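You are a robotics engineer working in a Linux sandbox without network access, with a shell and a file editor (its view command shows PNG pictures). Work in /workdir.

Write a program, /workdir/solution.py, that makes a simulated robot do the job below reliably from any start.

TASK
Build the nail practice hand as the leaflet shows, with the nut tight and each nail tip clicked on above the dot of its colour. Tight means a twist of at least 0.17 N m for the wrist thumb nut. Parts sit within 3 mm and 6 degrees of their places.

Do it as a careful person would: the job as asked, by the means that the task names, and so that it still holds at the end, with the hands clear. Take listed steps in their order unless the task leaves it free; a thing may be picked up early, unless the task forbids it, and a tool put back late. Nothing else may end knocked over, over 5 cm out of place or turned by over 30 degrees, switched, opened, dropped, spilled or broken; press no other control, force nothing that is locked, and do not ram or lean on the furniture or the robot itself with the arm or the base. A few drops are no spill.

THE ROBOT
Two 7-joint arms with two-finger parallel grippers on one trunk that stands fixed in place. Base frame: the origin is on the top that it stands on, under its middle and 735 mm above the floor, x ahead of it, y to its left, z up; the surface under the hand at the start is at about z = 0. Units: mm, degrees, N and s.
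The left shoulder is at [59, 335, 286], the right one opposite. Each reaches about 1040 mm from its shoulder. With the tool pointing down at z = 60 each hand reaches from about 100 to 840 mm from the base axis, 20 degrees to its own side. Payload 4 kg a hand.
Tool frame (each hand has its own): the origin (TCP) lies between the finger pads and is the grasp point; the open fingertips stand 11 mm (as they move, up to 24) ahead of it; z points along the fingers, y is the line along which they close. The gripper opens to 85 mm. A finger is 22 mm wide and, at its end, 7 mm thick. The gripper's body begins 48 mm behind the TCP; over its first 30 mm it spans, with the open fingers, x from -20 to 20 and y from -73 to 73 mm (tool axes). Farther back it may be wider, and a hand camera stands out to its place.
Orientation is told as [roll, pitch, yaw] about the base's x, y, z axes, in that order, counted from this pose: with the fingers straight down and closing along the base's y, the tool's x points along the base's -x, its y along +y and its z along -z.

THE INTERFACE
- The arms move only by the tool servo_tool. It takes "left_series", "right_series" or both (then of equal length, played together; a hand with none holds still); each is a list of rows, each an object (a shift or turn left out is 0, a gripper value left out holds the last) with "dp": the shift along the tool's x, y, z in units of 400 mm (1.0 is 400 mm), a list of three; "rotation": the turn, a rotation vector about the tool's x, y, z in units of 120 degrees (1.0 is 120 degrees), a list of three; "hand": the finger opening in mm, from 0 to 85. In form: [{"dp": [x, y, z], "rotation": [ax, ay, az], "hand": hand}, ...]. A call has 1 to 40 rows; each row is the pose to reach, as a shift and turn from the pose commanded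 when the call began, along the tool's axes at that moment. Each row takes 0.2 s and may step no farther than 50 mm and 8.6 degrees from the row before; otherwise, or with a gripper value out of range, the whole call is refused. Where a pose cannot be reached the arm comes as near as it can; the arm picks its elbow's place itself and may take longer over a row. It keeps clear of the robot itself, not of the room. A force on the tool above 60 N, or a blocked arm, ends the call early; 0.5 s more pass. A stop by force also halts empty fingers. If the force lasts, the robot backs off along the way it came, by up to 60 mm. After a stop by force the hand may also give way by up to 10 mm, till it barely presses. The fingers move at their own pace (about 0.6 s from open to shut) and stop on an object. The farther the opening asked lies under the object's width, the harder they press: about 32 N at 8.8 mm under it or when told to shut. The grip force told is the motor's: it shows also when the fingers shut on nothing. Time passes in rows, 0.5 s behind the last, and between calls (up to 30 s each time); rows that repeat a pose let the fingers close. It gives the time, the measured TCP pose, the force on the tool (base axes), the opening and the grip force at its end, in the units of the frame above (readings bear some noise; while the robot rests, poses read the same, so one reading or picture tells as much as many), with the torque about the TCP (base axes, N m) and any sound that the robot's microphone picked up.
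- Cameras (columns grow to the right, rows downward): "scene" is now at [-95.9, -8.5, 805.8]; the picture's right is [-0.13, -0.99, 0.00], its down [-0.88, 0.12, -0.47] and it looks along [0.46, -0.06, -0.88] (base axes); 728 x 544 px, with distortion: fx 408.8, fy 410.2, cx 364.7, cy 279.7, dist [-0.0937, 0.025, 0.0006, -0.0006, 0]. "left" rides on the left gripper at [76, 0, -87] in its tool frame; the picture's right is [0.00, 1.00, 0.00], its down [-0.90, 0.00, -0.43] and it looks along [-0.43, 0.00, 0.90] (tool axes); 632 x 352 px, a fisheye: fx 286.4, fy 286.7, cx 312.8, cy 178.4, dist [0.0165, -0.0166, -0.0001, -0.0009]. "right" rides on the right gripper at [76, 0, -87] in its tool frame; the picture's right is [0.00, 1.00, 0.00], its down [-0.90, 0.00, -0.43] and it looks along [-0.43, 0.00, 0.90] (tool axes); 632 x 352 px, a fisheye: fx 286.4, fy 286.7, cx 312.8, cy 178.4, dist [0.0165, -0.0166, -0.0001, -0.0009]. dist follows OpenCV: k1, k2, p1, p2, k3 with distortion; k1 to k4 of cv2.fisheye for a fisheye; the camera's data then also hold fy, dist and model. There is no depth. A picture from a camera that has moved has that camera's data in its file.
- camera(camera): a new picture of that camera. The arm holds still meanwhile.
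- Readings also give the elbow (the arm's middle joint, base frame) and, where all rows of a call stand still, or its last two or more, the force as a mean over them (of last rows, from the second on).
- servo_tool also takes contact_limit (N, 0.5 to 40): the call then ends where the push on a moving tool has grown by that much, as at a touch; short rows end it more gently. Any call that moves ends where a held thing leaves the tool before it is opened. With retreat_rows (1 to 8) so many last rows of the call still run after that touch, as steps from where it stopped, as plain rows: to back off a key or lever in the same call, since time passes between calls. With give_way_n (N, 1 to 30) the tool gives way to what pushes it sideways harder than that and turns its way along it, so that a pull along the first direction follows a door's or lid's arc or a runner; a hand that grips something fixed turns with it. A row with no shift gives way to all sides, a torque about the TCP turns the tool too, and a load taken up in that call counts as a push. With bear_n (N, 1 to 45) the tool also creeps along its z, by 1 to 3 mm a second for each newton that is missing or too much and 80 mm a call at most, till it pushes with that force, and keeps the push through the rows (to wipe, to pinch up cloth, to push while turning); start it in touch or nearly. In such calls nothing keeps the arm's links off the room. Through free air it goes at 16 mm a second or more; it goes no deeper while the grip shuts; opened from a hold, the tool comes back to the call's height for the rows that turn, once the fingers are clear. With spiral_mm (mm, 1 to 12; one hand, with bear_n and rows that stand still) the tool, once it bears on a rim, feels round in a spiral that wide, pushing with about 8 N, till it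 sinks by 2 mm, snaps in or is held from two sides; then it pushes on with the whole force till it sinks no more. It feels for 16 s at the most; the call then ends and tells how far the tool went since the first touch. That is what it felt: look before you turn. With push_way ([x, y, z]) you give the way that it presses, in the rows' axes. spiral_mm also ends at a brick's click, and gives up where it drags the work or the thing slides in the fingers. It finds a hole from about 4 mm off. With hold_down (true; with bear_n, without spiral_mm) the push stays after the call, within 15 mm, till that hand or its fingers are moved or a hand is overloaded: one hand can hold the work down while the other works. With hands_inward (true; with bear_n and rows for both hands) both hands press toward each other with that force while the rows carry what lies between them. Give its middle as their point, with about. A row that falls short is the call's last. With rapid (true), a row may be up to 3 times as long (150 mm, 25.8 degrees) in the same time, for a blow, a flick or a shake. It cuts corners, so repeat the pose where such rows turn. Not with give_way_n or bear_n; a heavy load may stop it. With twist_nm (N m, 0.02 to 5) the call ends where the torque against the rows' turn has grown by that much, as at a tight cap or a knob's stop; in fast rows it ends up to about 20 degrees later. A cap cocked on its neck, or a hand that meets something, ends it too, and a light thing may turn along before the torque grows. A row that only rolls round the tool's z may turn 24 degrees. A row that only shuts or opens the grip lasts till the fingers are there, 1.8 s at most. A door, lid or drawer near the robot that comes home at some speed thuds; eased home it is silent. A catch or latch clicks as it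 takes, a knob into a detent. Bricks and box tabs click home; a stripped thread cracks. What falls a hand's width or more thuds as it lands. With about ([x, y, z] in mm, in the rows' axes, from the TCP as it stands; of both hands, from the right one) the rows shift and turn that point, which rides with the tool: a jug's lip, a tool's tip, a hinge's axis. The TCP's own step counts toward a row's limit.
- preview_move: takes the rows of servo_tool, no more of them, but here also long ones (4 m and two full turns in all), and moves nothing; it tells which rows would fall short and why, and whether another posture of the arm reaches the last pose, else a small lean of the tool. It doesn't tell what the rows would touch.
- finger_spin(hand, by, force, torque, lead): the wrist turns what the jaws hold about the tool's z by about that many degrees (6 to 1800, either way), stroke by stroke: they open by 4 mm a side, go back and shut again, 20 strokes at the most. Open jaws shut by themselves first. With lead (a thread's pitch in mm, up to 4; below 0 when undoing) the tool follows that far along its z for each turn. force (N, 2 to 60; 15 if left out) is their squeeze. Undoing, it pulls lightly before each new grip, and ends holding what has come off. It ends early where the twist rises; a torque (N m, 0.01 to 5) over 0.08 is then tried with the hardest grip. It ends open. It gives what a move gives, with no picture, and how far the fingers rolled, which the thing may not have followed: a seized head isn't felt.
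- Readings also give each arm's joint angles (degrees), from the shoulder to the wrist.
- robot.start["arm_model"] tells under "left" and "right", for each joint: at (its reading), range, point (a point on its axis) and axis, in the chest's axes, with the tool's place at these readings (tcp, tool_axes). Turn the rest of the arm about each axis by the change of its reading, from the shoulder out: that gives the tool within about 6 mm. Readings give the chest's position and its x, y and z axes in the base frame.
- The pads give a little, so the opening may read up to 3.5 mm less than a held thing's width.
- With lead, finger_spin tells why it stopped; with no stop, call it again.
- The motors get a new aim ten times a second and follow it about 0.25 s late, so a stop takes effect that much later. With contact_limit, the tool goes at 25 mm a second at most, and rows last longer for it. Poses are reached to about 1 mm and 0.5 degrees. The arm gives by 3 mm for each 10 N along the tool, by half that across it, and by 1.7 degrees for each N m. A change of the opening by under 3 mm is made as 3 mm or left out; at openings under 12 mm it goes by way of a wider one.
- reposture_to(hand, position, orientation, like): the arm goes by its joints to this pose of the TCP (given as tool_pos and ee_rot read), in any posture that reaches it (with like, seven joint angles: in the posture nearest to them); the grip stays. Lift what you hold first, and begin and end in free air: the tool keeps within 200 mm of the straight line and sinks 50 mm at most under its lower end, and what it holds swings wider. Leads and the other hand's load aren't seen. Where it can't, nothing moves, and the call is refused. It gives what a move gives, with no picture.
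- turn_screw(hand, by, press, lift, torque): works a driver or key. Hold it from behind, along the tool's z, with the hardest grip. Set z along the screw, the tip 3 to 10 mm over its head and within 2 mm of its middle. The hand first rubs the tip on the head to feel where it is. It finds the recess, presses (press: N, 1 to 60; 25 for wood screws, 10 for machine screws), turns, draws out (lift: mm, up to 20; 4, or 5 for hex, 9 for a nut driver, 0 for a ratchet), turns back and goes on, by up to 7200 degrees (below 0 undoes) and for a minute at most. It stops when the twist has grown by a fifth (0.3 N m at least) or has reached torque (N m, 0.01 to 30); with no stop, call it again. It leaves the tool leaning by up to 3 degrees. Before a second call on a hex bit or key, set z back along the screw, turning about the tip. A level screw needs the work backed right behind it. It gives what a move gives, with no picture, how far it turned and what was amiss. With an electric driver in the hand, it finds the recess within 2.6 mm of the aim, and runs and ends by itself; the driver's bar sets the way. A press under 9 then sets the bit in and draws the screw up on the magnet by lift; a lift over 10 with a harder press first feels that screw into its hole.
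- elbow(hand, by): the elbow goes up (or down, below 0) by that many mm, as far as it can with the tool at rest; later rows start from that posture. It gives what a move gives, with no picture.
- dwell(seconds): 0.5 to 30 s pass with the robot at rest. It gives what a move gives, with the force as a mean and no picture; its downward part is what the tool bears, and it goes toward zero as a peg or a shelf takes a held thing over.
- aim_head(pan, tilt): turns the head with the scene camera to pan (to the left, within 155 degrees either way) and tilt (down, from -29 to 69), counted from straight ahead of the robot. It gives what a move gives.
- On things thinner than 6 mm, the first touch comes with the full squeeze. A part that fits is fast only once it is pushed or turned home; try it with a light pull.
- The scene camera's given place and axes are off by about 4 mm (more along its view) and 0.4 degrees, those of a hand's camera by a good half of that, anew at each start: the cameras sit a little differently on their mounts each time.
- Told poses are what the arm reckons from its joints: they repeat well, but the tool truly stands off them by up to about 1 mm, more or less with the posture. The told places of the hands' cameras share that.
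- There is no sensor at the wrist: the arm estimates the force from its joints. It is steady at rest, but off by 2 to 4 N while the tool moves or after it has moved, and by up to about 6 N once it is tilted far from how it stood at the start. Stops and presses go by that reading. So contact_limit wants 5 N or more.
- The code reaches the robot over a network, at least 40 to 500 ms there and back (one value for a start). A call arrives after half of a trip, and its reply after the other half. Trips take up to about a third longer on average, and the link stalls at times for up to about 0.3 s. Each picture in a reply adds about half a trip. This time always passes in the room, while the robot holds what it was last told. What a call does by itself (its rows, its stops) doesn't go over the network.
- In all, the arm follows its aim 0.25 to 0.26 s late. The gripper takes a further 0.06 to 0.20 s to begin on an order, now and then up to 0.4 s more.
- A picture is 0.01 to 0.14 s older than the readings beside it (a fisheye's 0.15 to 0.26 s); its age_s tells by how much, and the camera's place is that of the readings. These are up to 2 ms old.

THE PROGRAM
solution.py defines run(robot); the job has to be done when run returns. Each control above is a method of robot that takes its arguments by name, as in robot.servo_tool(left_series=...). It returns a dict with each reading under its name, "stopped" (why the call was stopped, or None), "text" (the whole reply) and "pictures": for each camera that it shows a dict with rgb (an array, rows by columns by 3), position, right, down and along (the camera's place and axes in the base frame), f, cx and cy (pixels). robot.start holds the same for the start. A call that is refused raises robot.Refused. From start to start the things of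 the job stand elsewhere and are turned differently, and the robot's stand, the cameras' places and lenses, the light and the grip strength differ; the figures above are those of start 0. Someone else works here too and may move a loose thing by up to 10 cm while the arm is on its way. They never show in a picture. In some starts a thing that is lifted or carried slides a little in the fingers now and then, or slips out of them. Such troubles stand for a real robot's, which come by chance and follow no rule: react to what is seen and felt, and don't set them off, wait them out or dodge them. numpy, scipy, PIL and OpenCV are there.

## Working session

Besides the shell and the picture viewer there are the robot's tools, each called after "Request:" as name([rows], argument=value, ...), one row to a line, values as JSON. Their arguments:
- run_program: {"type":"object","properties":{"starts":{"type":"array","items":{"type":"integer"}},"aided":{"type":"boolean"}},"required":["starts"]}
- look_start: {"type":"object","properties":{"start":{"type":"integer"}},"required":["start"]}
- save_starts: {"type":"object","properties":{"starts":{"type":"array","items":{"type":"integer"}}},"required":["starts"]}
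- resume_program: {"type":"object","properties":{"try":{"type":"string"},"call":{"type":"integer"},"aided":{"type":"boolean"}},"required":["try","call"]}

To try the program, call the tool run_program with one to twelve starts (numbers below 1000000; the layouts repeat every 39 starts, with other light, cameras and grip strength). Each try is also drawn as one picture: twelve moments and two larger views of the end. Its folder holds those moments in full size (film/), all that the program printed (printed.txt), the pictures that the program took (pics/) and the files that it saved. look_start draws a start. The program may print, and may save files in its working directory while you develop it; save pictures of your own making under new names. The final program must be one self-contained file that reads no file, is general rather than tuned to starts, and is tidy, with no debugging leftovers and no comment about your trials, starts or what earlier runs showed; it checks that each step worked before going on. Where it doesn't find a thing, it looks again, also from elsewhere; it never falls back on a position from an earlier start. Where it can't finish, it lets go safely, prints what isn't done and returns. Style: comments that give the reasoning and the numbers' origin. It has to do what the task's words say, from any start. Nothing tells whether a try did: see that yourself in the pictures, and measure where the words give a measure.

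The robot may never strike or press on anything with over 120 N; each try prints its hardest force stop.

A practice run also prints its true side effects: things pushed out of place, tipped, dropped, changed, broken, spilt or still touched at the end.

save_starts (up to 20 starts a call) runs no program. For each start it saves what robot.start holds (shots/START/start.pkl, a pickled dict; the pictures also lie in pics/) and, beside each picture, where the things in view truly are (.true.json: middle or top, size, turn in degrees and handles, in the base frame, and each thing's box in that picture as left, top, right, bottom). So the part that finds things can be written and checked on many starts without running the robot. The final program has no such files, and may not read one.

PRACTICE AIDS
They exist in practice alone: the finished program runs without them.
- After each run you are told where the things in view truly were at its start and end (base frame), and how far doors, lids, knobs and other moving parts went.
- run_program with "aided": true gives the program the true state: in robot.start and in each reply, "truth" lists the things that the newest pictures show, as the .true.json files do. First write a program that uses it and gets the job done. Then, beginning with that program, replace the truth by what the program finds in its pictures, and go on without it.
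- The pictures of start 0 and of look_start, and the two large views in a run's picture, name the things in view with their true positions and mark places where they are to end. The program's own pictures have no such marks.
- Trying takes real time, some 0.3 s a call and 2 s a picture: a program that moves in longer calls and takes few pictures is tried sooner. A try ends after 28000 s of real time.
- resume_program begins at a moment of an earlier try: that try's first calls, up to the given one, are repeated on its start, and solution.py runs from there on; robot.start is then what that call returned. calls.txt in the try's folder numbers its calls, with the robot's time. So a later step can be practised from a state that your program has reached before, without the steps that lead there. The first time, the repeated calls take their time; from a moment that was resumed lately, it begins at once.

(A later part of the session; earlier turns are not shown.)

```bash
cd /workdir && cat src/40_arm.py src/50_cell.py
```

```text
# --------------------------------------------------------------------------
# The arms: reach, clearance and moves
# --------------------------------------------------------------------------
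SIDES = {"left": 1, "right": -1}
SHOULDER = np.array([60.0, 330.0, 285.7])  # the left one; these lengths are those of arm_model
UPPER_ARM, FOREARM, WRIST_TO_TCP = 420.8, 314.3, 309.5
JOINT_RANGE = np.array([175, 126, 175, 145, 175, 117, 175])
# Shoulder to wrist: the elbow's stops allow 243 to 735 mm; the rest is room for corrections.
NEAREST, FARTHEST = 256.0, 724.0
SWIVELS = np.arange(-45.0, 61.0, 7.5)  # of the elbow round the shoulder-wrist line, outward from on top
CAMERA_ON_TOOL = np.array([76.0, 0.0, -87.0])
JAW_WIDTH, JAW_THICK, WIDE_OPEN = 22.0, 7.0, 85.0
SIDE_LIMIT = 790.0  # no part of an arm goes farther sideways: a wall may stand at the table's end
FURNITURE_TOP = 330.0  # a counter beside the table, with what stands on it


def fingertip_reach(opening):
    """How far the fingertips stand ahead of the TCP (measured by touching the table)."""
    return np.interp(opening, [0, 15, 25, 40, 60, 74, 85], [24.0, 24.0, 23.6, 22.3, 18.5, 14.6, 10.6])


def jaw_points(opening):
    """Points all over the lower parts of both jaws."""
    tip = fingertip_reach(opening)
    return np.array([(x, side * (opening / 2 + depth * (JAW_THICK + 0.15 * up + 0.8 * max(up - 39, 0))), tip - up)
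                     for x in np.linspace(-JAW_WIDTH / 2, JAW_WIDTH / 2, 7) for side in (1, -1)
                     for depth in (0, 0.5, 1) for up in (0, 4, 9, 15, 22, 30, 39, 48, 57)])


def gripper_balls(opening):
    """Balls (x, y, z, radius) that cover the gripper behind its pads, its cameras and the wrist."""
    y = opening / 2 + 10
    return np.array([(0, y, -15, 17), (0, -y, -15, 17), (0, 50, -58, 25), (0, -50, -58, 25),
                     (0, 46, -90, 24), (0, -46, -90, 24), (0, 0, -100, 42), (-38, 0, -140, 26),
                     (82, 0, -105, 27), (65, 25, -155, 35), (65, -25, -155, 35),
                     (0, 0, -170, 50), (0, 0, -235, 50), (0, 0, -300, 52)], float)


def shoulder_of(side):
    return SHOULDER * (1, SIDES[side], 1)


def wrist_of(tool):
    return tool.p - WRIST_TO_TCP * tool.R[:, 2]


def balls_gap(first, second):
    return (cdist(first[:, :3], second[:, :3]) - first[:, 3:] - second[:, 3]).min()


def best_posture(side, tool):
    """(discomfort, joint angles, elbow) of the easiest posture for a tool pose, or None.

    The links' small sideways offsets are left out, which is good to a degree or two.
    """
    sign, shoulder, wrist = SIDES[side], shoulder_of(side), wrist_of(tool)
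    span = np.linalg.norm(wrist - shoulder)
    if not NEAREST <= span <= FARTHEST:
        return None
    axis = (wrist - shoulder) / span
    along = (UPPER_ARM ** 2 - FOREARM ** 2 + span ** 2) / (2 * span)
    # An upper arm that passes the vertical leaves the shoulder's joints half a turn round.
    outward = np.degrees(np.arccos(axis[2]) - np.arccos(along / UPPER_ARM))
    if outward < 4:
        return None
    top = UP - axis[2] * axis
    top /= np.linalg.norm(top) + 1e-9
    swivel = np.radians(SWIVELS)[:, None]
    elbows = shoulder + along * axis + np.sqrt(UPPER_ARM ** 2 - along ** 2) * (
        np.cos(swivel) * top + np.sin(swivel) * sign * np.cross(top, axis))
    # Each pair of joints points the next link; the later links are then told in that link's axes.
    links = np.stack([elbows - shoulder, wrist - elbows, np.tile(tool.R[:, 2], (len(elbows), 1)),
                      np.tile(-tool.R[:, 0], (len(elbows), 1))])
    joints = []
    for k in range(3):
        x, y, z = links[..., 0], links[..., 1], links[..., 2]
        swing, bend = np.arctan2(y[k], x[k]), np.arctan2(np.hypot(x[k], y[k]), z[k])
        if k == 2:  # a nearly straight wrist bends the other way rather than swing half round
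            other_way = (np.abs(swing) > np.pi / 2) & (bend < np.radians(45))
            swing, bend = np.where(other_way, swing - np.sign(swing) * np.pi, swing), np.where(other_way, -bend, bend)
        x, y = np.cos(swing) * x + np.sin(swing) * y, np.cos(swing) * y - np.sin(swing) * x
        links = np.stack([np.cos(bend) * x - np.sin(bend) * z, y, np.cos(bend) * z + np.sin(bend) * x], -1)
        joints += [swing * (sign if k else -sign), bend]
    joints.append(sign * np.arctan2(links[3, :, 1], links[3, :, 0]))
    joints = np.degrees(joints).T
    room = JOINT_RANGE - np.abs(joints)
    cost = (np.abs(SWIVELS - 12) / 15 + np.maximum(25 - room[:, [0, 2, 4, 6]], 0).sum(1) / 5
            + np.maximum(10 - room[:, 5], 0) / 2 + np.maximum(15 - np.abs(joints[:, 5]), 0) / 8)
    cost[room[:, [0, 1, 2, 4, 5, 6]].min(1) < 4] = np.inf
    k = np.argmin(cost)
    if np.isinf(cost[k]):
        return None
    return cost[k] + (max(span - 690, 0) + max(290 - span, 0)) / 10 + max(14 - outward, 0) / 4, joints[k], elbows[k]


class Arm:
    """One arm.

    Rows count from the commanded pose, which is never told, and each move ends some 0.25 mm off it
    at random. So `aim` keeps a reckoning of it that leans on the readings only bit by bit.
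    """

    def __init__(self, cell, side):
        self.cell, self.robot, self.side = cell, cell.robot, side
        self.aim = self.pose
        self.mount = np.zeros(6)  # the hand camera's true place and turn against the told ones
        self.calibrated, self.held, self.grip = False, None, 0.0

    def reading(self, name):
        return np.array(self.cell.readings[f"{self.side}_{name}"], float)

    @property
    def pose(self):
        turn = Rotation.from_euler("xyz", self.reading("ee_rot"), degrees=True).as_matrix()
        return Pose(self.reading("tool_pos"), turn @ FINGERS_DOWN)

    @property
    def force(self):
        return self.reading("contact_force")

    @property
    def opening(self):
        return float(self.reading("opening"))

    def bulk(self, tool, elbow, opening):
        """Balls (x, y, z, radius) that cover the hand and then the arm's two long links."""
        hand, wrist, shoulder = gripper_balls(opening), wrist_of(tool), shoulder_of(self.side)
        links = [wrist + (elbow - wrist) * k / 4 for k in (1, 2, 3, 4)]
        links += [elbow + (shoulder - elbow) * k / 5 for k in (1, 2, 3)]
        return np.c_[np.vstack([tool.out(hand[:, :3]), links]), np.r_[hand[:, 3], [52.0] * len(links)]]

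    def discomfort(self, tool, opening=WIDE_OPEN, margin=8.0, beside=None):
        """How awkward a pose is; infinite where it is out of reach, or too near a thing or the balls `beside`."""
        posture = best_posture(self.side, tool)
        if posture is None:
            return np.inf
        balls, shoulder = self.bulk(tool, posture[2], opening), shoulder_of(self.side)
        hand = balls[:-7]
        gap = min((self.cell.distance_to_obstacles(balls[:, :3], self.side) - balls[:, 3]).min(),
                  (post_distance(hand[:, :3], shoulder[:2], 52.0, shoulder[2] + 50) - hand[:, 3]).min())
        if beside is not None:
            gap = min(gap, balls_gap(balls, beside))
        return np.inf if gap < margin else posture[0] + max(30 - gap, 0) / 10

    def rows(self, poses, opening=None):
        steps = [self.aim.inverse() * pose for pose in poses]
        return [{"dp": list(step.p / 400.0), **({} if opening is None else {"hand": float(opening)}),
                 "rotation": list(Rotation.from_matrix(step.R).as_rotvec(degrees=True) / 120.0)} for step in steps]

    def follow(self, poses, opening=None, pressing=False, **options):
        """Go through the poses, one row each. Gives the reason for a stop, or None."""
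        stopped = self.cell.call("servo_tool", **{f"{self.side}_series": self.rows(poses, opening)}, **options)["stopped"]
        off = poses[-1].step_to(self.pose)
        if stopped or "bear_n" in options or "give_way_n" in options:
            self.aim = self.pose
        elif pressing:  # the arm gives way, so the reading says nothing of the aim
            self.aim = poses[-1]
        else:
            fell_short = np.linalg.norm(off[:3]) > 2.5 or np.linalg.norm(off[3:]) > 1.5
            self.aim = poses[-1].nudged(off if fell_short else 0.35 * off)
        return stopped

    def line(self, goal, step=40.0, rest=0, **options):
        """A straight move in rows of at most `step` mm and 7 degrees, then `rest` rows of standing still."""
        return self.follow(between(self.aim, goal, step, most=40 - rest) + [goal] * rest, **options)

    def command(self, name, **arguments):
        """Any other control that moves this arm."""
        reply = self.cell.call(name, hand=self.side, **arguments)
        self.aim = self.pose
        return reply

    def set_jaws(self, opening):
        if abs(self.opening - opening) > 1.5:
            self.follow([self.aim] * 3, opening=opening, pressing=True)

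    def check_grip(self):
        if self.opening < self.grip - 3:
            raise Trouble(f"the {self.held.kind} has slipped out of the jaws")

    def hanging(self, tool, opening):
        """How far the jaws, or what they hold, reach under the TCP."""
        lowest = tool.out(jaw_points(opening))[:, 2].min()
        if self.held:
            lowest = min(lowest, (tool * self.held.pose).out(points_of(self.held.kind))[:, 2].min())
        return tool.p[2] - lowest

    def route(self, goal, opening):
        """Rows to the goal that lead up, across and down again, as low as is safe; None if there are none."""
        start, posture = self.aim, best_posture(self.side, goal)
        if posture is None:
            return None
        shoulder = shoulder_of(self.side)
        (heading0, lean0), (heading1, lean1) = heading_and_lean(start), heading_and_lean(goal)
        wrist0, wrist1 = wrist_of(start) - shoulder, wrist_of(goal) - shoulder
        swing = wrap(bearing(wrist1) - bearing(wrist0))
        # The last joint can't turn right round, so it decides which way the hand turns.
        turn = swing - SIDES[self.side] * (posture[1][6] - self.reading("joint angles")[6])
        turn += wrap(heading1 - heading0 - turn)
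        count = int(max(np.linalg.norm(goal.p - start.p) / 30, abs(turn) / 6.5 + abs(lean1 - lean0) / 6.5)) + 1
        radii = np.linalg.norm(wrist0[:2]), np.linalg.norm(wrist1[:2])
        hanging = max(self.hanging(tool, width) for tool in (start, goal) for width in (opening, self.opening))
        other = self.cell.other_than(self)
        beside = other.bulk(other.pose, other.reading("elbow"), other.opening)
        for lift, arc, bulge in itertools.product((0, 20, 40, 60, 90, 130, 190, 260), (False, True), (0, 60, -60, 150)):
            if bulge and not arc:
                continue
            floor = min(start.p[2], goal.p[2]) + lift
            z0, z1 = max(start.p[2], floor), max(goal.p[2], floor)
            across = []
            for s in np.linspace(0, 1, count + 1):
                pose = tool_pose(start.p + s * (goal.p - start.p), heading0 + s * turn, lean0 + s * (lean1 - lean0))
                if arc:  # the wrist circles round the shoulder, which keeps it within reach
                    radius = radii[0] + s * (radii[1] - radii[0]) + bulge * np.sin(np.pi * s)
                    pose.p = shoulder + radius * toward(bearing(wrist0) + s * swing) + WRIST_TO_TCP * pose.R[:, 2]
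                pose.p[2] = z0 + s * (z1 - z0)
                across.append(pose)
            if self.cell.passes_over(across, hanging) and all(
                    np.isfinite(self.discomfort(pose, opening, 5.0, beside)) for pose in across[1:]):
                corners = [start] + across + [goal]
                return [row for a, b in zip(corners, corners[1:]) if np.abs(a.step_to(b)).max() > 0.01
                        for row in between(a, b, 40.0, 8.0)]
        return None

    def travel(self, goal, opening=None):
        """Go anywhere."""
        rows = self.route(goal, self.opening if opening is None else opening)
        if rows is not None:
            for k in range(0, len(rows), 20):
                stopped = self.follow(rows[k:k + 20], opening=opening)
                if stopped:
                    raise Trouble(f"the {self.side} arm was stopped on its way: {stopped}")
                if np.linalg.norm(self.pose.p - rows[k:k + 20][-1].p) > 8:
                    break
        way = self.pose.step_to(goal)
        cramped = (JOINT_RANGE - np.abs(self.reading("joint angles")))[[0, 2, 4, 5, 6]].min() < 4
        if cramped or np.linalg.norm(way[:3]) > 8 or np.linalg.norm(way[3:]) > 3:
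            self.swing_to(goal)
            if opening is not None:
                self.set_jaws(opening)
        elif np.linalg.norm(way[:3]) > 2 or np.linalg.norm(way[3:]) > 1:
            self.line(goal)
        self.raise_elbow()

    def raise_elbow(self):
        """The elbow drifts round the shoulder-wrist line as the hand turns; bring it back on top."""
        shoulder = shoulder_of(self.side)
        axis = wrist_of(self.pose) - shoulder
        axis /= np.linalg.norm(axis)
        out = self.reading("elbow") - shoulder
        out -= (out @ axis) * axis
        highest = np.linalg.norm(out) * np.hypot(axis[0], axis[1])
        if out[2] < np.cos(np.radians(50)) * highest:
            goal = self.aim
            print("elbow", self.side, self.reading("joint angles"))  # DEV
            self.command("elbow", by=0.95 * highest - out[2])
            print("  ->", self.reading("joint angles"))  # DEV
            self.line(goal)

    def swing_to(self, goal):
        """Change the posture by the joints, high enough that the tool's dip of 50 mm meets nothing."""
        print("swing", self.side, self.pose.p, goal.p, self.reading("joint angles"))  # DEV
        self.line(self.pose.raised(max(170 - self.pose.p[2], 0)))
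        above = goal.raised(max(170 - goal.p[2], 0))
        posture = best_posture(self.side, above) or best_posture(self.side, goal)
        angles = Rotation.from_matrix(goal.R @ FINGERS_DOWN).as_euler("xyz", degrees=True)
        like = {} if posture is None else {"like": list(posture[1])}
        self.command("reposture_to", position=list(above.p), orientation=list(angles), **like)
        self.line(goal)
        if np.linalg.norm(self.pose.p - goal.p) > 8:
            raise Trouble(f"the {self.side} arm can't get to {goal.p.round()}")

    def park(self):
        """Stand high, out to its own side: clear of the other arm and of the head's view."""
        outward = 30.0 * SIDES[self.side]
        place = shoulder_of(self.side) + 450 * toward(outward)
        goal = tool_pose((place[0], place[1], 430.0), outward - 90.0 * SIDES[self.side])
        if np.linalg.norm(self.pose.p - goal.p) > 20:
            self.travel(goal)


# --------------------------------------------------------------------------
# What is known about the table
# --------------------------------------------------------------------------
class Cell:
    def __init__(self, robot):
        self.robot, self.readings = robot, robot.start
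        self.arms = [Arm(self, side) for side in SIDES]
        self.leaflet = self.rest = self.bounds = None
        self.trays, self.loose, self.built = [], [], []

    def call(self, name, **arguments):
        self.readings = getattr(self.robot, name)(**arguments)
        return self.readings

    def other_than(self, arm):
        return self.arms[arm is self.arms[0]]

    def things(self, but=None):
        """(pose, solids) of all that lies on the table."""
        things = [(tray.pose, SHAPES["rim"]) for tray in self.trays]
        things += [(part.pose, SHAPES[part.kind]) for part in self.loose if part is not but]
        things += [(self.rest * part.pose, SHAPES[part.kind]) for part in self.built if part is not but]
        return things if but == "rest" else things + [(self.rest, SHAPES["rest"])]

    def ground(self, point):
        if outside(self.rest, REST_SIZE, point) < 0:
            return REST_TOP
        return TRAY_FLOOR if any(outside(tray.pose, TRAY_SIZE, point) < 0 for tray in self.trays) else 0.0

    def mark_bounds(self):
        """Furniture stands round the table. The room near the kit and the shoulders is known to be free."""
        slabs = [self.rest] + [tray.pose for tray in self.trays]
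        corners = [pose.out(prism(oblong(0, 0, *TRAY_SIZE)[::5], 0, 0)) for pose in slabs]
        spots = [circle(*p, 220, 8) for p in np.vstack(corners + [part.pose.p for part in self.loose])]
        spots += [circle(*shoulder_of(side), 90, 8) for side in SIDES]
        self.bounds = ConvexHull(np.vstack(spots)[:, :2]).equations

    def distance_to_obstacles(self, points, side):
        """For the arm's bulk: table, walls, the head's mast, the other arm's post, leaflet and furniture."""
        distances = [points[:, 2] + 8, SIDE_LIMIT - np.abs(points[:, 1]), post_distance(points, (0, 0), 53, 62),
                     box_distance(points, (-60, -28, 60), (79, 28, 114)),
                     box_distance(points, (-150, -25, 100), (15, 25, 900)),
                     post_distance(points, shoulder_of(side)[:2] * (1, -1), 75, 760)]
        if self.leaflet is not None:
            distances.append(SHAPES["leaflet"][0].distance(self.leaflet.into(points)))
        if self.bounds is not None:
            beyond = (points[:, :2] @ self.bounds[:, :2].T + self.bounds[:, 2]).max(1)
            distances.append(np.maximum(-beyond, points[:, 2] - FURNITURE_TOP))
        return np.min(distances, 0)

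    def passes_over(self, poses, hanging):
        """Whether jaws and load, which reach `hanging` mm under the TCP, clear the parts and the rest's stud."""
        places = np.array([pose.p for pose in poses])
        tops = STUD_TOP if self.rest is None else np.where(
            outside(self.rest, REST_SIZE, places) < 90, STUD_TOP, TRAY_FLOOR + PEG_TOP)
        return np.all(places[:, 2] - hanging > tops + 5)

    def gap(self, points, but=None):
        """The least distance of the points from anything on the table, up to 10 mm."""
        least = 10.0
        for pose, solids in self.things(but):
            local = pose.into(points)
            low, high = local.min(0) - least, local.max(0) + least
            for solid in solids:
                if solid.planes is not None and (solid.low < high).all() and (solid.high > low).all():
                    least = min(least, solid.distance(local).min())
        return least

    def photo(self, arm):
        data = self.robot.camera(camera=arm.side)["pictures"][arm.side]
        blinds = [(each.pose, jaw_solids(each.opening)) for each in self.arms] + [(self.leaflet, SHAPES["leaflet"])]
        return Picture(data, arm.mount, blinds + ([(arm.pose * arm.held.pose, SHAPES[arm.held.kind])] if arm.held else []))

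    def two_views(self, arm, hover, points, opening=None):
        """Pictures from straight above the points and then from `hover`: together they also tell heights."""
        heading, middle = toward(heading_and_lean(hover)[0]), points.mean(0)
        over = middle + heading * max(((points - middle) @ heading).max() - 18, 0)  # the picture ends soon on that side
        pictures = []
        for share, lift in itertools.product((1.0, 0.5), (0, 35)):
            above = hover.shifted(share * (over - hover.out(CAMERA_ON_TOOL)) * (1, 1, 0)).raised(lift)
            hanging = arm.hanging(above, opening or arm.opening)
            if self.passes_over([above], hanging) and np.isfinite(arm.discomfort(above, opening or arm.opening)):
                self.go(arm, above, opening)
                pictures.append(self.photo(arm))
                break
        self.go(arm, hover, opening)
        return pictures + [self.photo(arm)]

    def measure(self, pictures, kind, guess, spread, reach=4.0, but=None, **options):
        """Fit a shape, leaving out of the pictures what other things hide."""
        near = [(pose, solids) for pose, solids in self.things(but) if np.linalg.norm(pose.p - guess.p) < 260]
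        return fit([picture.behind(near) for picture in pictures], SHAPES[kind], guess, spread, reach, **options)

    def go(self, arm, tool, opening=None):
        """Travel, with the other arm out of the way, and come to rest."""
        self.other_than(arm).park()
        arm.travel(tool, opening)
        arm.line(tool, rest=1)

    def viewpoint(self, arm, point, distance, headings):
        """(cost, tool pose) that shows the point from as straight above as the arm manages."""
        best = np.inf, None
        for heading, slant, off_tool in itertools.product(headings, (0, 15, -15, 30, 45, 55), (12, 25)):
            # The line of sight slants out from the vertical, and lies `off_tool` degrees off the tool's z.
            tool = tool_pose((0, 0, 0), heading, slant + off_tool)
            sight = np.sin(np.radians(slant)) * toward(heading) - np.cos(np.radians(slant)) * UP
            tool = tool.shifted(point - distance * sight - tool.out(CAMERA_ON_TOOL))
            cost = abs(slant) / 5 + abs(wrap(heading - heading_and_lean(arm.aim)[0])) / 120
            if tool.p[2] > 65 and cost < best[0]:
                best = min(best, (cost + arm.discomfort(tool), tool), key=lambda pair: pair[0])
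        return best

    def calibrate(self, arm):
        """Find how the hand camera sits: the rest has to come out at one place from all round."""
        outward, views = bearing(self.rest.p - shoulder_of(arm.side)), []
        for turn in (-110, -40, 40, 110):
            tool = self.viewpoint(arm, self.rest.out((0, -25, REST_TOP)), 215, outward + turn + np.array([0, -15, 15]))[1]
            if tool is not None:
                self.go(arm, tool, WIDE_OPEN)
                views.append(self.check_rest([self.photo(arm)], slack=25))
        sets = [found.edges[0] for found in views if np.linalg.norm(found.pose.p - self.rest.p) < 12]
        if len(sets) < 2:
            raise Trouble(f"too few views of the rest to calibrate the {arm.side} camera")
        solids = SHAPES["rest"]
        weights = np.concatenate([edges.weights * [0.3 if k == 0 else 1 for k in edges.pieces] for edges in sets])
        level = flat(*self.rest.p[:2], 0, self.rest.yaw)

        def misses(x):  # the mounts are off by about 2 mm and 0.2 degrees; each posture by 0.4 mm
            posture, found = x[9:].reshape(-1, 3), []
            for edges, shift in zip(sets, posture):
                edges.picture.remount(x[:6])
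                found.append(edges.misses(level.nudged(np.r_[x[6:8], 0, 0, 0, x[8]]).shifted(shift)))
            return np.r_[np.concatenate(found) * np.sqrt(weights) / 0.5, x[:3] / 2, x[3:6] / 0.2, x[9:] / 0.4]

        x = least_squares(misses, np.zeros(9 + 3 * len(sets)), loss="soft_l1", diff_step=None, x_scale=0.1).x
        arm.mount, arm.calibrated = x[:6], True
        self.rest = level.nudged(np.r_[x[6:8], 0, 0, 0, x[8]])
        print("mount", arm.side, x.round(2))  # DEV

    def check_rest(self, pictures, slack=6.0):
        """Measure the rest, and look for it anew if it isn't where it was."""
        found = self.measure(pictures, "rest", self.rest, level_spread(slack, height=2.0), reach=slack / 3 + 4, but="rest")
        if found.match < 0.55:
            guess = find_rest(pictures[0].behind(self.things("rest")), self.rest.p, 560.0).pose
            found = self.measure(pictures, "rest", guess, level_spread(6, height=2.0), reach=6, but="rest")
            if found.match < 0.55:
                raise Trouble("the rest is not to be seen where it was")
        self.rest = flat(*found.pose.p[:2], 0, found.pose.yaw)
        return found
```

```bash
cd /workdir && cat src/60_grips.py src/65_plan.py
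```

```text
# --------------------------------------------------------------------------
# Ways to hold the parts: pinched, pressed from above to slide them, or clamped between both hands
# --------------------------------------------------------------------------
@dataclass(eq=False)
class Hold:
    arm: Arm
    tool: Pose  # in the part's frame
    width: float  # between the jaws
    cost: float
    mounts: bool = True  # else it is good only for setting the part down elsewhere


@dataclass
class Pinch:
    spot: tuple  # between the jaws, in the part's frame
    across: float  # direction in which the jaws close
    width: float
    low: float  # the jaws touch from this height over the part's underside ...
    high: float  # ... up to this one
    lean: float  # the most that the tool may lean
    cost: float = 0.0

    def tool(self, heading, lean):
        """The tool in the part's frame, with the touching piece of the pads centred on the spot."""
        tool = tool_pose((0, 0, 0), self.across + heading, lean)
        pad = tool.out([(x, 0, fingertip_reach(self.width) - z) for x in range(-11, 12, 2) for z in range(0, 30, 2)])
        rise = self.low - pad[:, 2].min()
        middle = pad[pad[:, 2] + rise <= self.high].mean(0)
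        return tool.shifted((self.spot[0] - middle[0], self.spot[1] - middle[1], rise))


def waist_of(kind):
    """Where a finger is highest and has room for the jaws: between the palm and the cradle."""
    return 0.0, ring_of(kind)[1] - 0.45 * FINGER_SIZES[kind][0]


# The higher pinches clear a tray's rim. The back has none: it is wider than the jaws open,
# and they squeeze it out where it tapers.
PINCHES = {
    "palm": [Pinch((-10.4, -16.0), 0, 75.5, LEDGE + 2, BLOCK_TOP, 30)],  # the block, in front of the thumb's peg
    "back": [],
    "nut": [Pinch((0, 0), across, 24.5, low, 14.0, 60, low - 3) for across in range(0, 180, 30) for low in (3.0, 6.5)],
    **{kind: [Pinch(waist_of(kind), 0, width, 3.0, 13.0, 40), Pinch(waist_of(kind), 0, width, 6.5, 13.0, 20, 4)]
       for kind, (_, width) in FINGER_SIZES.items()},
    **{kind: [Pinch((0, 1.0), 0, 14.3, 0.7, 5.0, 40)] for kind in TIPS},
}
# Spot on the top, opening of the jaws (wide apart they also turn the part), most lean.
PRESSES = {
    "palm": ((-10, 12, BLOCK_TOP), 40.0, 60), "back": ((0, -3, BACK_TOP), 60.0, 60), "nut": ((0, 0, 14.0), 0.0, 60),
    **{kind: ((*waist_of(kind), 16.0), 0.0, 40) for kind in FINGER_SIZES},
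    **{kind: ((0, 0, 8.0), 0.0, 40) for kind in TIPS},
}
# Direction, and offset from the middle, of the lines along which the back has opposite sides within 10 degrees.
CLAMP_LINES = [(0, 0), (170, 0), (160, 0), (110, -3), (100, 0), (90, 3), (80, 6), (70, 8), (60, 12)]
CLAMP_OPENING = 16.0
# (lean toward the back, roll along its edge): with more, a jaw's corner would ride over the 12 mm edge.
CLAMP_SLANTS = [(lean, side * roll) for lean, rolls in ((0, (8, 14, 20)), (5, (14,)), (10, (8,)), (15, (4,)))
                for roll in rolls for side in (1, -1)] + [(0, 0), (10, 0), (20, 0)]
LEANS = (0, 10, -10, 20, -20, 30, -30, 40, 50, 58)


def pinches(cell, kind):
    """The nut is spun about the tool's own axis, and a tip pushed straight home: a leaning hold won't mount them."""
    most = 0 if kind == "nut" else 20 if kind in TIPS else 90
    return [Hold(arm, pinch.tool(heading, lean), pinch.width, pinch.cost + abs(lean) / 5, abs(lean) <= most)
            for pinch in PINCHES[kind] for heading in (90, -90) for lean in LEANS if abs(lean) <= pinch.lean
            for arm in cell.arms]


def presses(cell, kind):
    spot, opening, most = PRESSES[kind]
    holds = []
    for heading, lean in itertools.product(range(0, 360, 15), [lean for lean in LEANS if abs(lean) <= most]):
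        tool = tool_pose((0, 0, 0), heading, lean)
        jaws = tool.out(jaw_points(opening))
        touch = jaws[jaws[:, 2] < jaws[:, 2].min() + 0.1].mean(0)
        holds += [Hold(arm, tool.shifted(spot - touch), opening, abs(lean) / 5) for arm in cell.arms]
    return holds


def clamps(arm, direction, offset):
    """Holds on one edge of the back: both jaws of a hand touch it with their sides, like a V block."""
    sides, out = ConvexHull(HAND_OUTLINE).equations, toward(direction)
    ahead = sides[sides[:, :2] @ out[:2] > 1e-6]
    starts = [(0, -3, 0) + (offset + way * (CLAMP_OPENING + JAW_THICK) / 2) * toward(direction + 90) for way in (-1, 1)]
    ends = np.array([p - out * np.max((ahead[:, :2] @ p[:2] + ahead[:, 2]) / (ahead[:, :2] @ out[:2])) for p in starts])
    normal, holds = bearing(ends[1] - ends[0]) - 90, []
    for (lean, roll), camera_in in itertools.product(CLAMP_SLANTS, (True, False)):
        tool = tool_pose((0, 0, 0), normal + 180, lean) if camera_in else tool_pose((0, 0, 0), normal, -lean)
        tool = tool.nudged(np.r_[0, 0, 0, roll * toward(normal)])
        jaws = tool.out(jaw_points(CLAMP_OPENING))
        touch = tool.out((-JAW_WIDTH / 2 * (-1) ** camera_in, 0, fingertip_reach(CLAMP_OPENING)))
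        shift = (ends.mean(0) - touch) * (1, 1, 0) + (1.0 - jaws[:, 2].min()) * UP
        holds.append(Hold(arm, tool.shifted(shift), CLAMP_OPENING, lean / 10 + abs(roll) / 4, camera_in))
    return holds


def jaw_gap(cell, part, tool, width, play):
    """Between other things and the jaws, from `play` wider than their hold to closed on it."""
    return cell.gap(tool.out(np.vstack([jaw_points(min(width + play, WIDE_OPEN)), jaw_points(width)])), but=part)


def usable(cell, part, pose, holds, play=6.0, margin=1.0):
    """The holds that an arm can take or leave with the part at this pose, easiest first."""
    found = []
    for hold in holds:
        tool, opening = pose * hold.tool, min(hold.width + 2 * play, WIDE_OPEN)
        cost = hold.arm.discomfort(tool, opening)
        if np.isfinite(cost):
            cost = max(cost, hold.arm.discomfort(tool.raised(45), opening))
        if np.isfinite(cost) and jaw_gap(cell, part, tool, hold.width, play) > margin:
            found.append(replace(hold, cost=hold.cost + cost))
    return sorted(found, key=lambda hold: hold.cost)


# --------------------------------------------------------------------------
# Planning: how a part gets to its seat, and where it has to lie first if it can't go straight there
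# --------------------------------------------------------------------------
CARRY_HEIGHT = STUD_TOP + 8  # of a part's underside over the rest
SPARE = 4.0  # more margin asked of a place that a part is moved to, since it won't get there exactly


@dataclass
class Move:
    how: str  # "mount", "carry" or "slide"
    part: Part
    holds: list
    goal: Pose = None


def footprint(kind):
    """Points round a part's outline, at a height that meets the rims and all other parts."""
    corners = points_of(kind)[:, :2]
    corners = corners[ConvexHull(corners).vertices]
    rim = np.vstack([np.linspace(a, b, int(np.linalg.norm(b - a) / 7) + 1, endpoint=False)
                     for a, b in zip(corners, np.roll(corners, -1, 0))])
    return np.c_[rim, np.full(len(rim), 4.5)]


def effort(start, goal):
    """Of moving a part about, in the units of an arm's discomfort."""
    return np.linalg.norm(goal.p - start.p) / 30 + abs(wrap(goal.yaw - start.yaw)) / 20


def cheapest(start, poses, cost_of, enough=12):
    """The best of the `enough` nearest poses that have a finite cost, or None."""
    costs = ((effort(start, pose) + cost_of(pose), pose) for pose in sorted(poses, key=lambda p: effort(start, p)))
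    found = itertools.islice((pair for pair in costs if np.isfinite(pair[0])), enough)
    return min(found, key=lambda pair: pair[0], default=(np.inf, None))[1]


def carry_poses(start, seat):
    """Of the back, from where it lies to over its seat."""
    lifted, over = (pose.raised(CARRY_HEIGHT - pose.p[2]) for pose in (start, seat))
    return [lifted] + between(lifted, over, 40.0)


def clamp_pairs(cell, part, seat):
    """(lead, mate) for all the ways that both hands fit round the back on its seat. The lead's camera is over it."""
    balls, pairs = gripper_balls(CLAMP_OPENING), []
    for (direction, offset), arms in itertools.product(CLAMP_LINES, (cell.arms, cell.arms[::-1])):
        ends = clamps(arms[0], direction, offset), clamps(arms[1], direction + 180, -offset)
        ends = [[(hold, np.c_[hold.tool.out(balls[:, :3]), balls[:, 3]])
                 for hold in usable(cell, part, seat.raised(6), holds, play=0)] for holds in ends]
        pairs += [(a, b) if a.mounts else (b, a) for (a, a_balls), (b, b_balls) in itertools.product(*ends)
                  if (a.mounts or b.mounts) and balls_gap(a_balls, b_balls) > 8]
    return pairs


def both_reach(pose, lead, mate):
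    tool = pose * mate.tool
    if np.isinf(mate.arm.discomfort(tool, mate.width)):
        return False
    beside = mate.arm.bulk(tool, best_posture(mate.arm.side, tool)[2], mate.width)
    return np.isfinite(lead.arm.discomfort(pose * lead.tool, lead.width, beside=beside))


class Errand:
    """The ways to bring one loose part to its seat (a pose in the rest's frame)."""

    def __init__(self, cell, part, seat):
        self.cell, self.part, self.seat, self.outline = cell, part, cell.rest * seat, footprint(part.kind)
        self.pinches = pinches(cell, part.kind)
        self.mounting = usable(cell, part, self.seat, [hold for hold in self.pinches if hold.mounts], margin=0.3)
        self.pairs = clamp_pairs(cell, part, self.seat) if part.kind == "back" else []
        self.wrists = np.array([[wrist_of(hold.tool) for hold in pair] for pair in self.pairs])
        self.shoulders = np.array([[shoulder_of(hold.arm.side) for hold in pair] for pair in self.pairs])
        self.pair_costs = np.array([lead.cost + mate.cost for lead, mate in self.pairs])

    def next_move(self, margin):
        """What to do next, with the jaws `margin` clear of other things; None if there is no way."""
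        holds = self.direct(self.part.pose, margin)[1]
        if holds:
            return Move("mount", self.part, holds)
        return self.stopover(margin) or self.slide(margin + SPARE) or self.slide(margin + 1)

    def direct(self, pose, margin):
        """(cost, holds) for taking the part from this pose straight to its seat."""
        if self.pairs:
            return self.two_handed(pose, margin)
        holds = usable(self.cell, self.part, pose, self.mounting, margin=margin)[:1]
        return (holds[0].cost if holds else np.inf), holds

    def two_handed(self, pose, margin):
        spans = np.linalg.norm(pose.out(self.wrists) - self.shoulders, axis=-1).max(1)
        costs = np.where(spans < FARTHEST - 2 * margin, self.pair_costs + np.maximum(spans - 680, 0) / 6, np.inf)
        fits = functools.cache(lambda hold: usable(self.cell, self.part, pose, [hold], 0, margin + 3))
        ready = (k for k in np.argsort(costs)[:np.isfinite(costs).sum()] if all(map(fits, self.pairs[k])))
        for k in itertools.islice(ready, 40):
            if all(both_reach(step, *self.pairs[k]) for step in [pose, self.seat] + carry_poses(pose, self.seat)):
                return costs[k], list(self.pairs[k])
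        return np.inf, []

    def room(self, pose):
        return self.cell.gap(pose.out(self.outline), but=self.part)

    def stopover(self, margin, away_from=None):
        """Set the part down in a tray so that it can go straight on from there."""
        cell, part = self.cell, self.part
        holds = usable(cell, part, part.pose, self.pinches, margin=margin)[:8]

        def holds_at(pose):
            return usable(cell, part, pose, holds, play=12, margin=margin + SPARE)

        def cost_of(pose):
            found = self.room(pose) > 6 and holds_at(pose)
            return found[0].cost + self.direct(pose, margin + SPARE)[0] if found else np.inf

        spots = [tray.pose * flat(x, y, TRAY_FLOOR, yaw) for tray in cell.trays
                 for x in range(-90, 91, 30) for y in range(-75, 76, 30) for yaw in range(0, 360, 30)]
        spots = [spot for spot in spots if away_from is None or np.linalg.norm(spot.p - away_from) > 280]
        goal = holds and cheapest(part.pose, spots, cost_of, enough=40)
        return Move("carry", part, holds_at(goal)[:1], goal) if goal else None

    def slide(self, margin):
        """Slide the part in a straight line toward the nearest pose that it can be taken from."""
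        cell, part, start, large = self.cell, self.part, self.part.pose, self.part.kind in ("palm", "back")
        least = min(self.room(start) - 0.5, 3.0)

        def cost_of(pose):
            if cell.ground(pose.p) != cell.ground(start.p) or self.room(pose) < 3:
                return np.inf
            if large:
                cost = self.direct(pose, margin)[0]
            else:  # a stopover can follow
                cost = min((hold.cost for hold in usable(cell, part, pose, self.pinches, 10, margin)), default=np.inf)
            free = np.isfinite(cost) and all(self.room(step) > least for step in between(start, pose, 8.0, 6.0))
            return cost if free else np.inf

        shifts, turns = (range(-208, 209, 13), range(-150, 151, 15)) if large else (range(-60, 61, 6), [0])
        goal = cheapest(start, [start.nudged(np.array([x, y, 0, 0, 0, turn]))
                                for x in shifts for y in shifts for turn in turns if x or y or turn], cost_of)
        if goal is None:
            return None
        # No one press may reach all the way; then take the one that gets farthest.
        holds, move = usable(cell, part, start, presses(cell, part.kind), play=0, margin=0.5), None
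        steps = between(start, goal, 10.0, 5.0)
        for step in steps:
            holds = [replace(hold, cost=hold.cost + cost / len(steps)) for hold in holds
                     if np.isfinite(cost := hold.arm.discomfort(step * hold.tool, hold.width))]
            if holds:
                move = Move("slide", part, [min(holds, key=lambda hold: hold.cost)], step)
        return move
```

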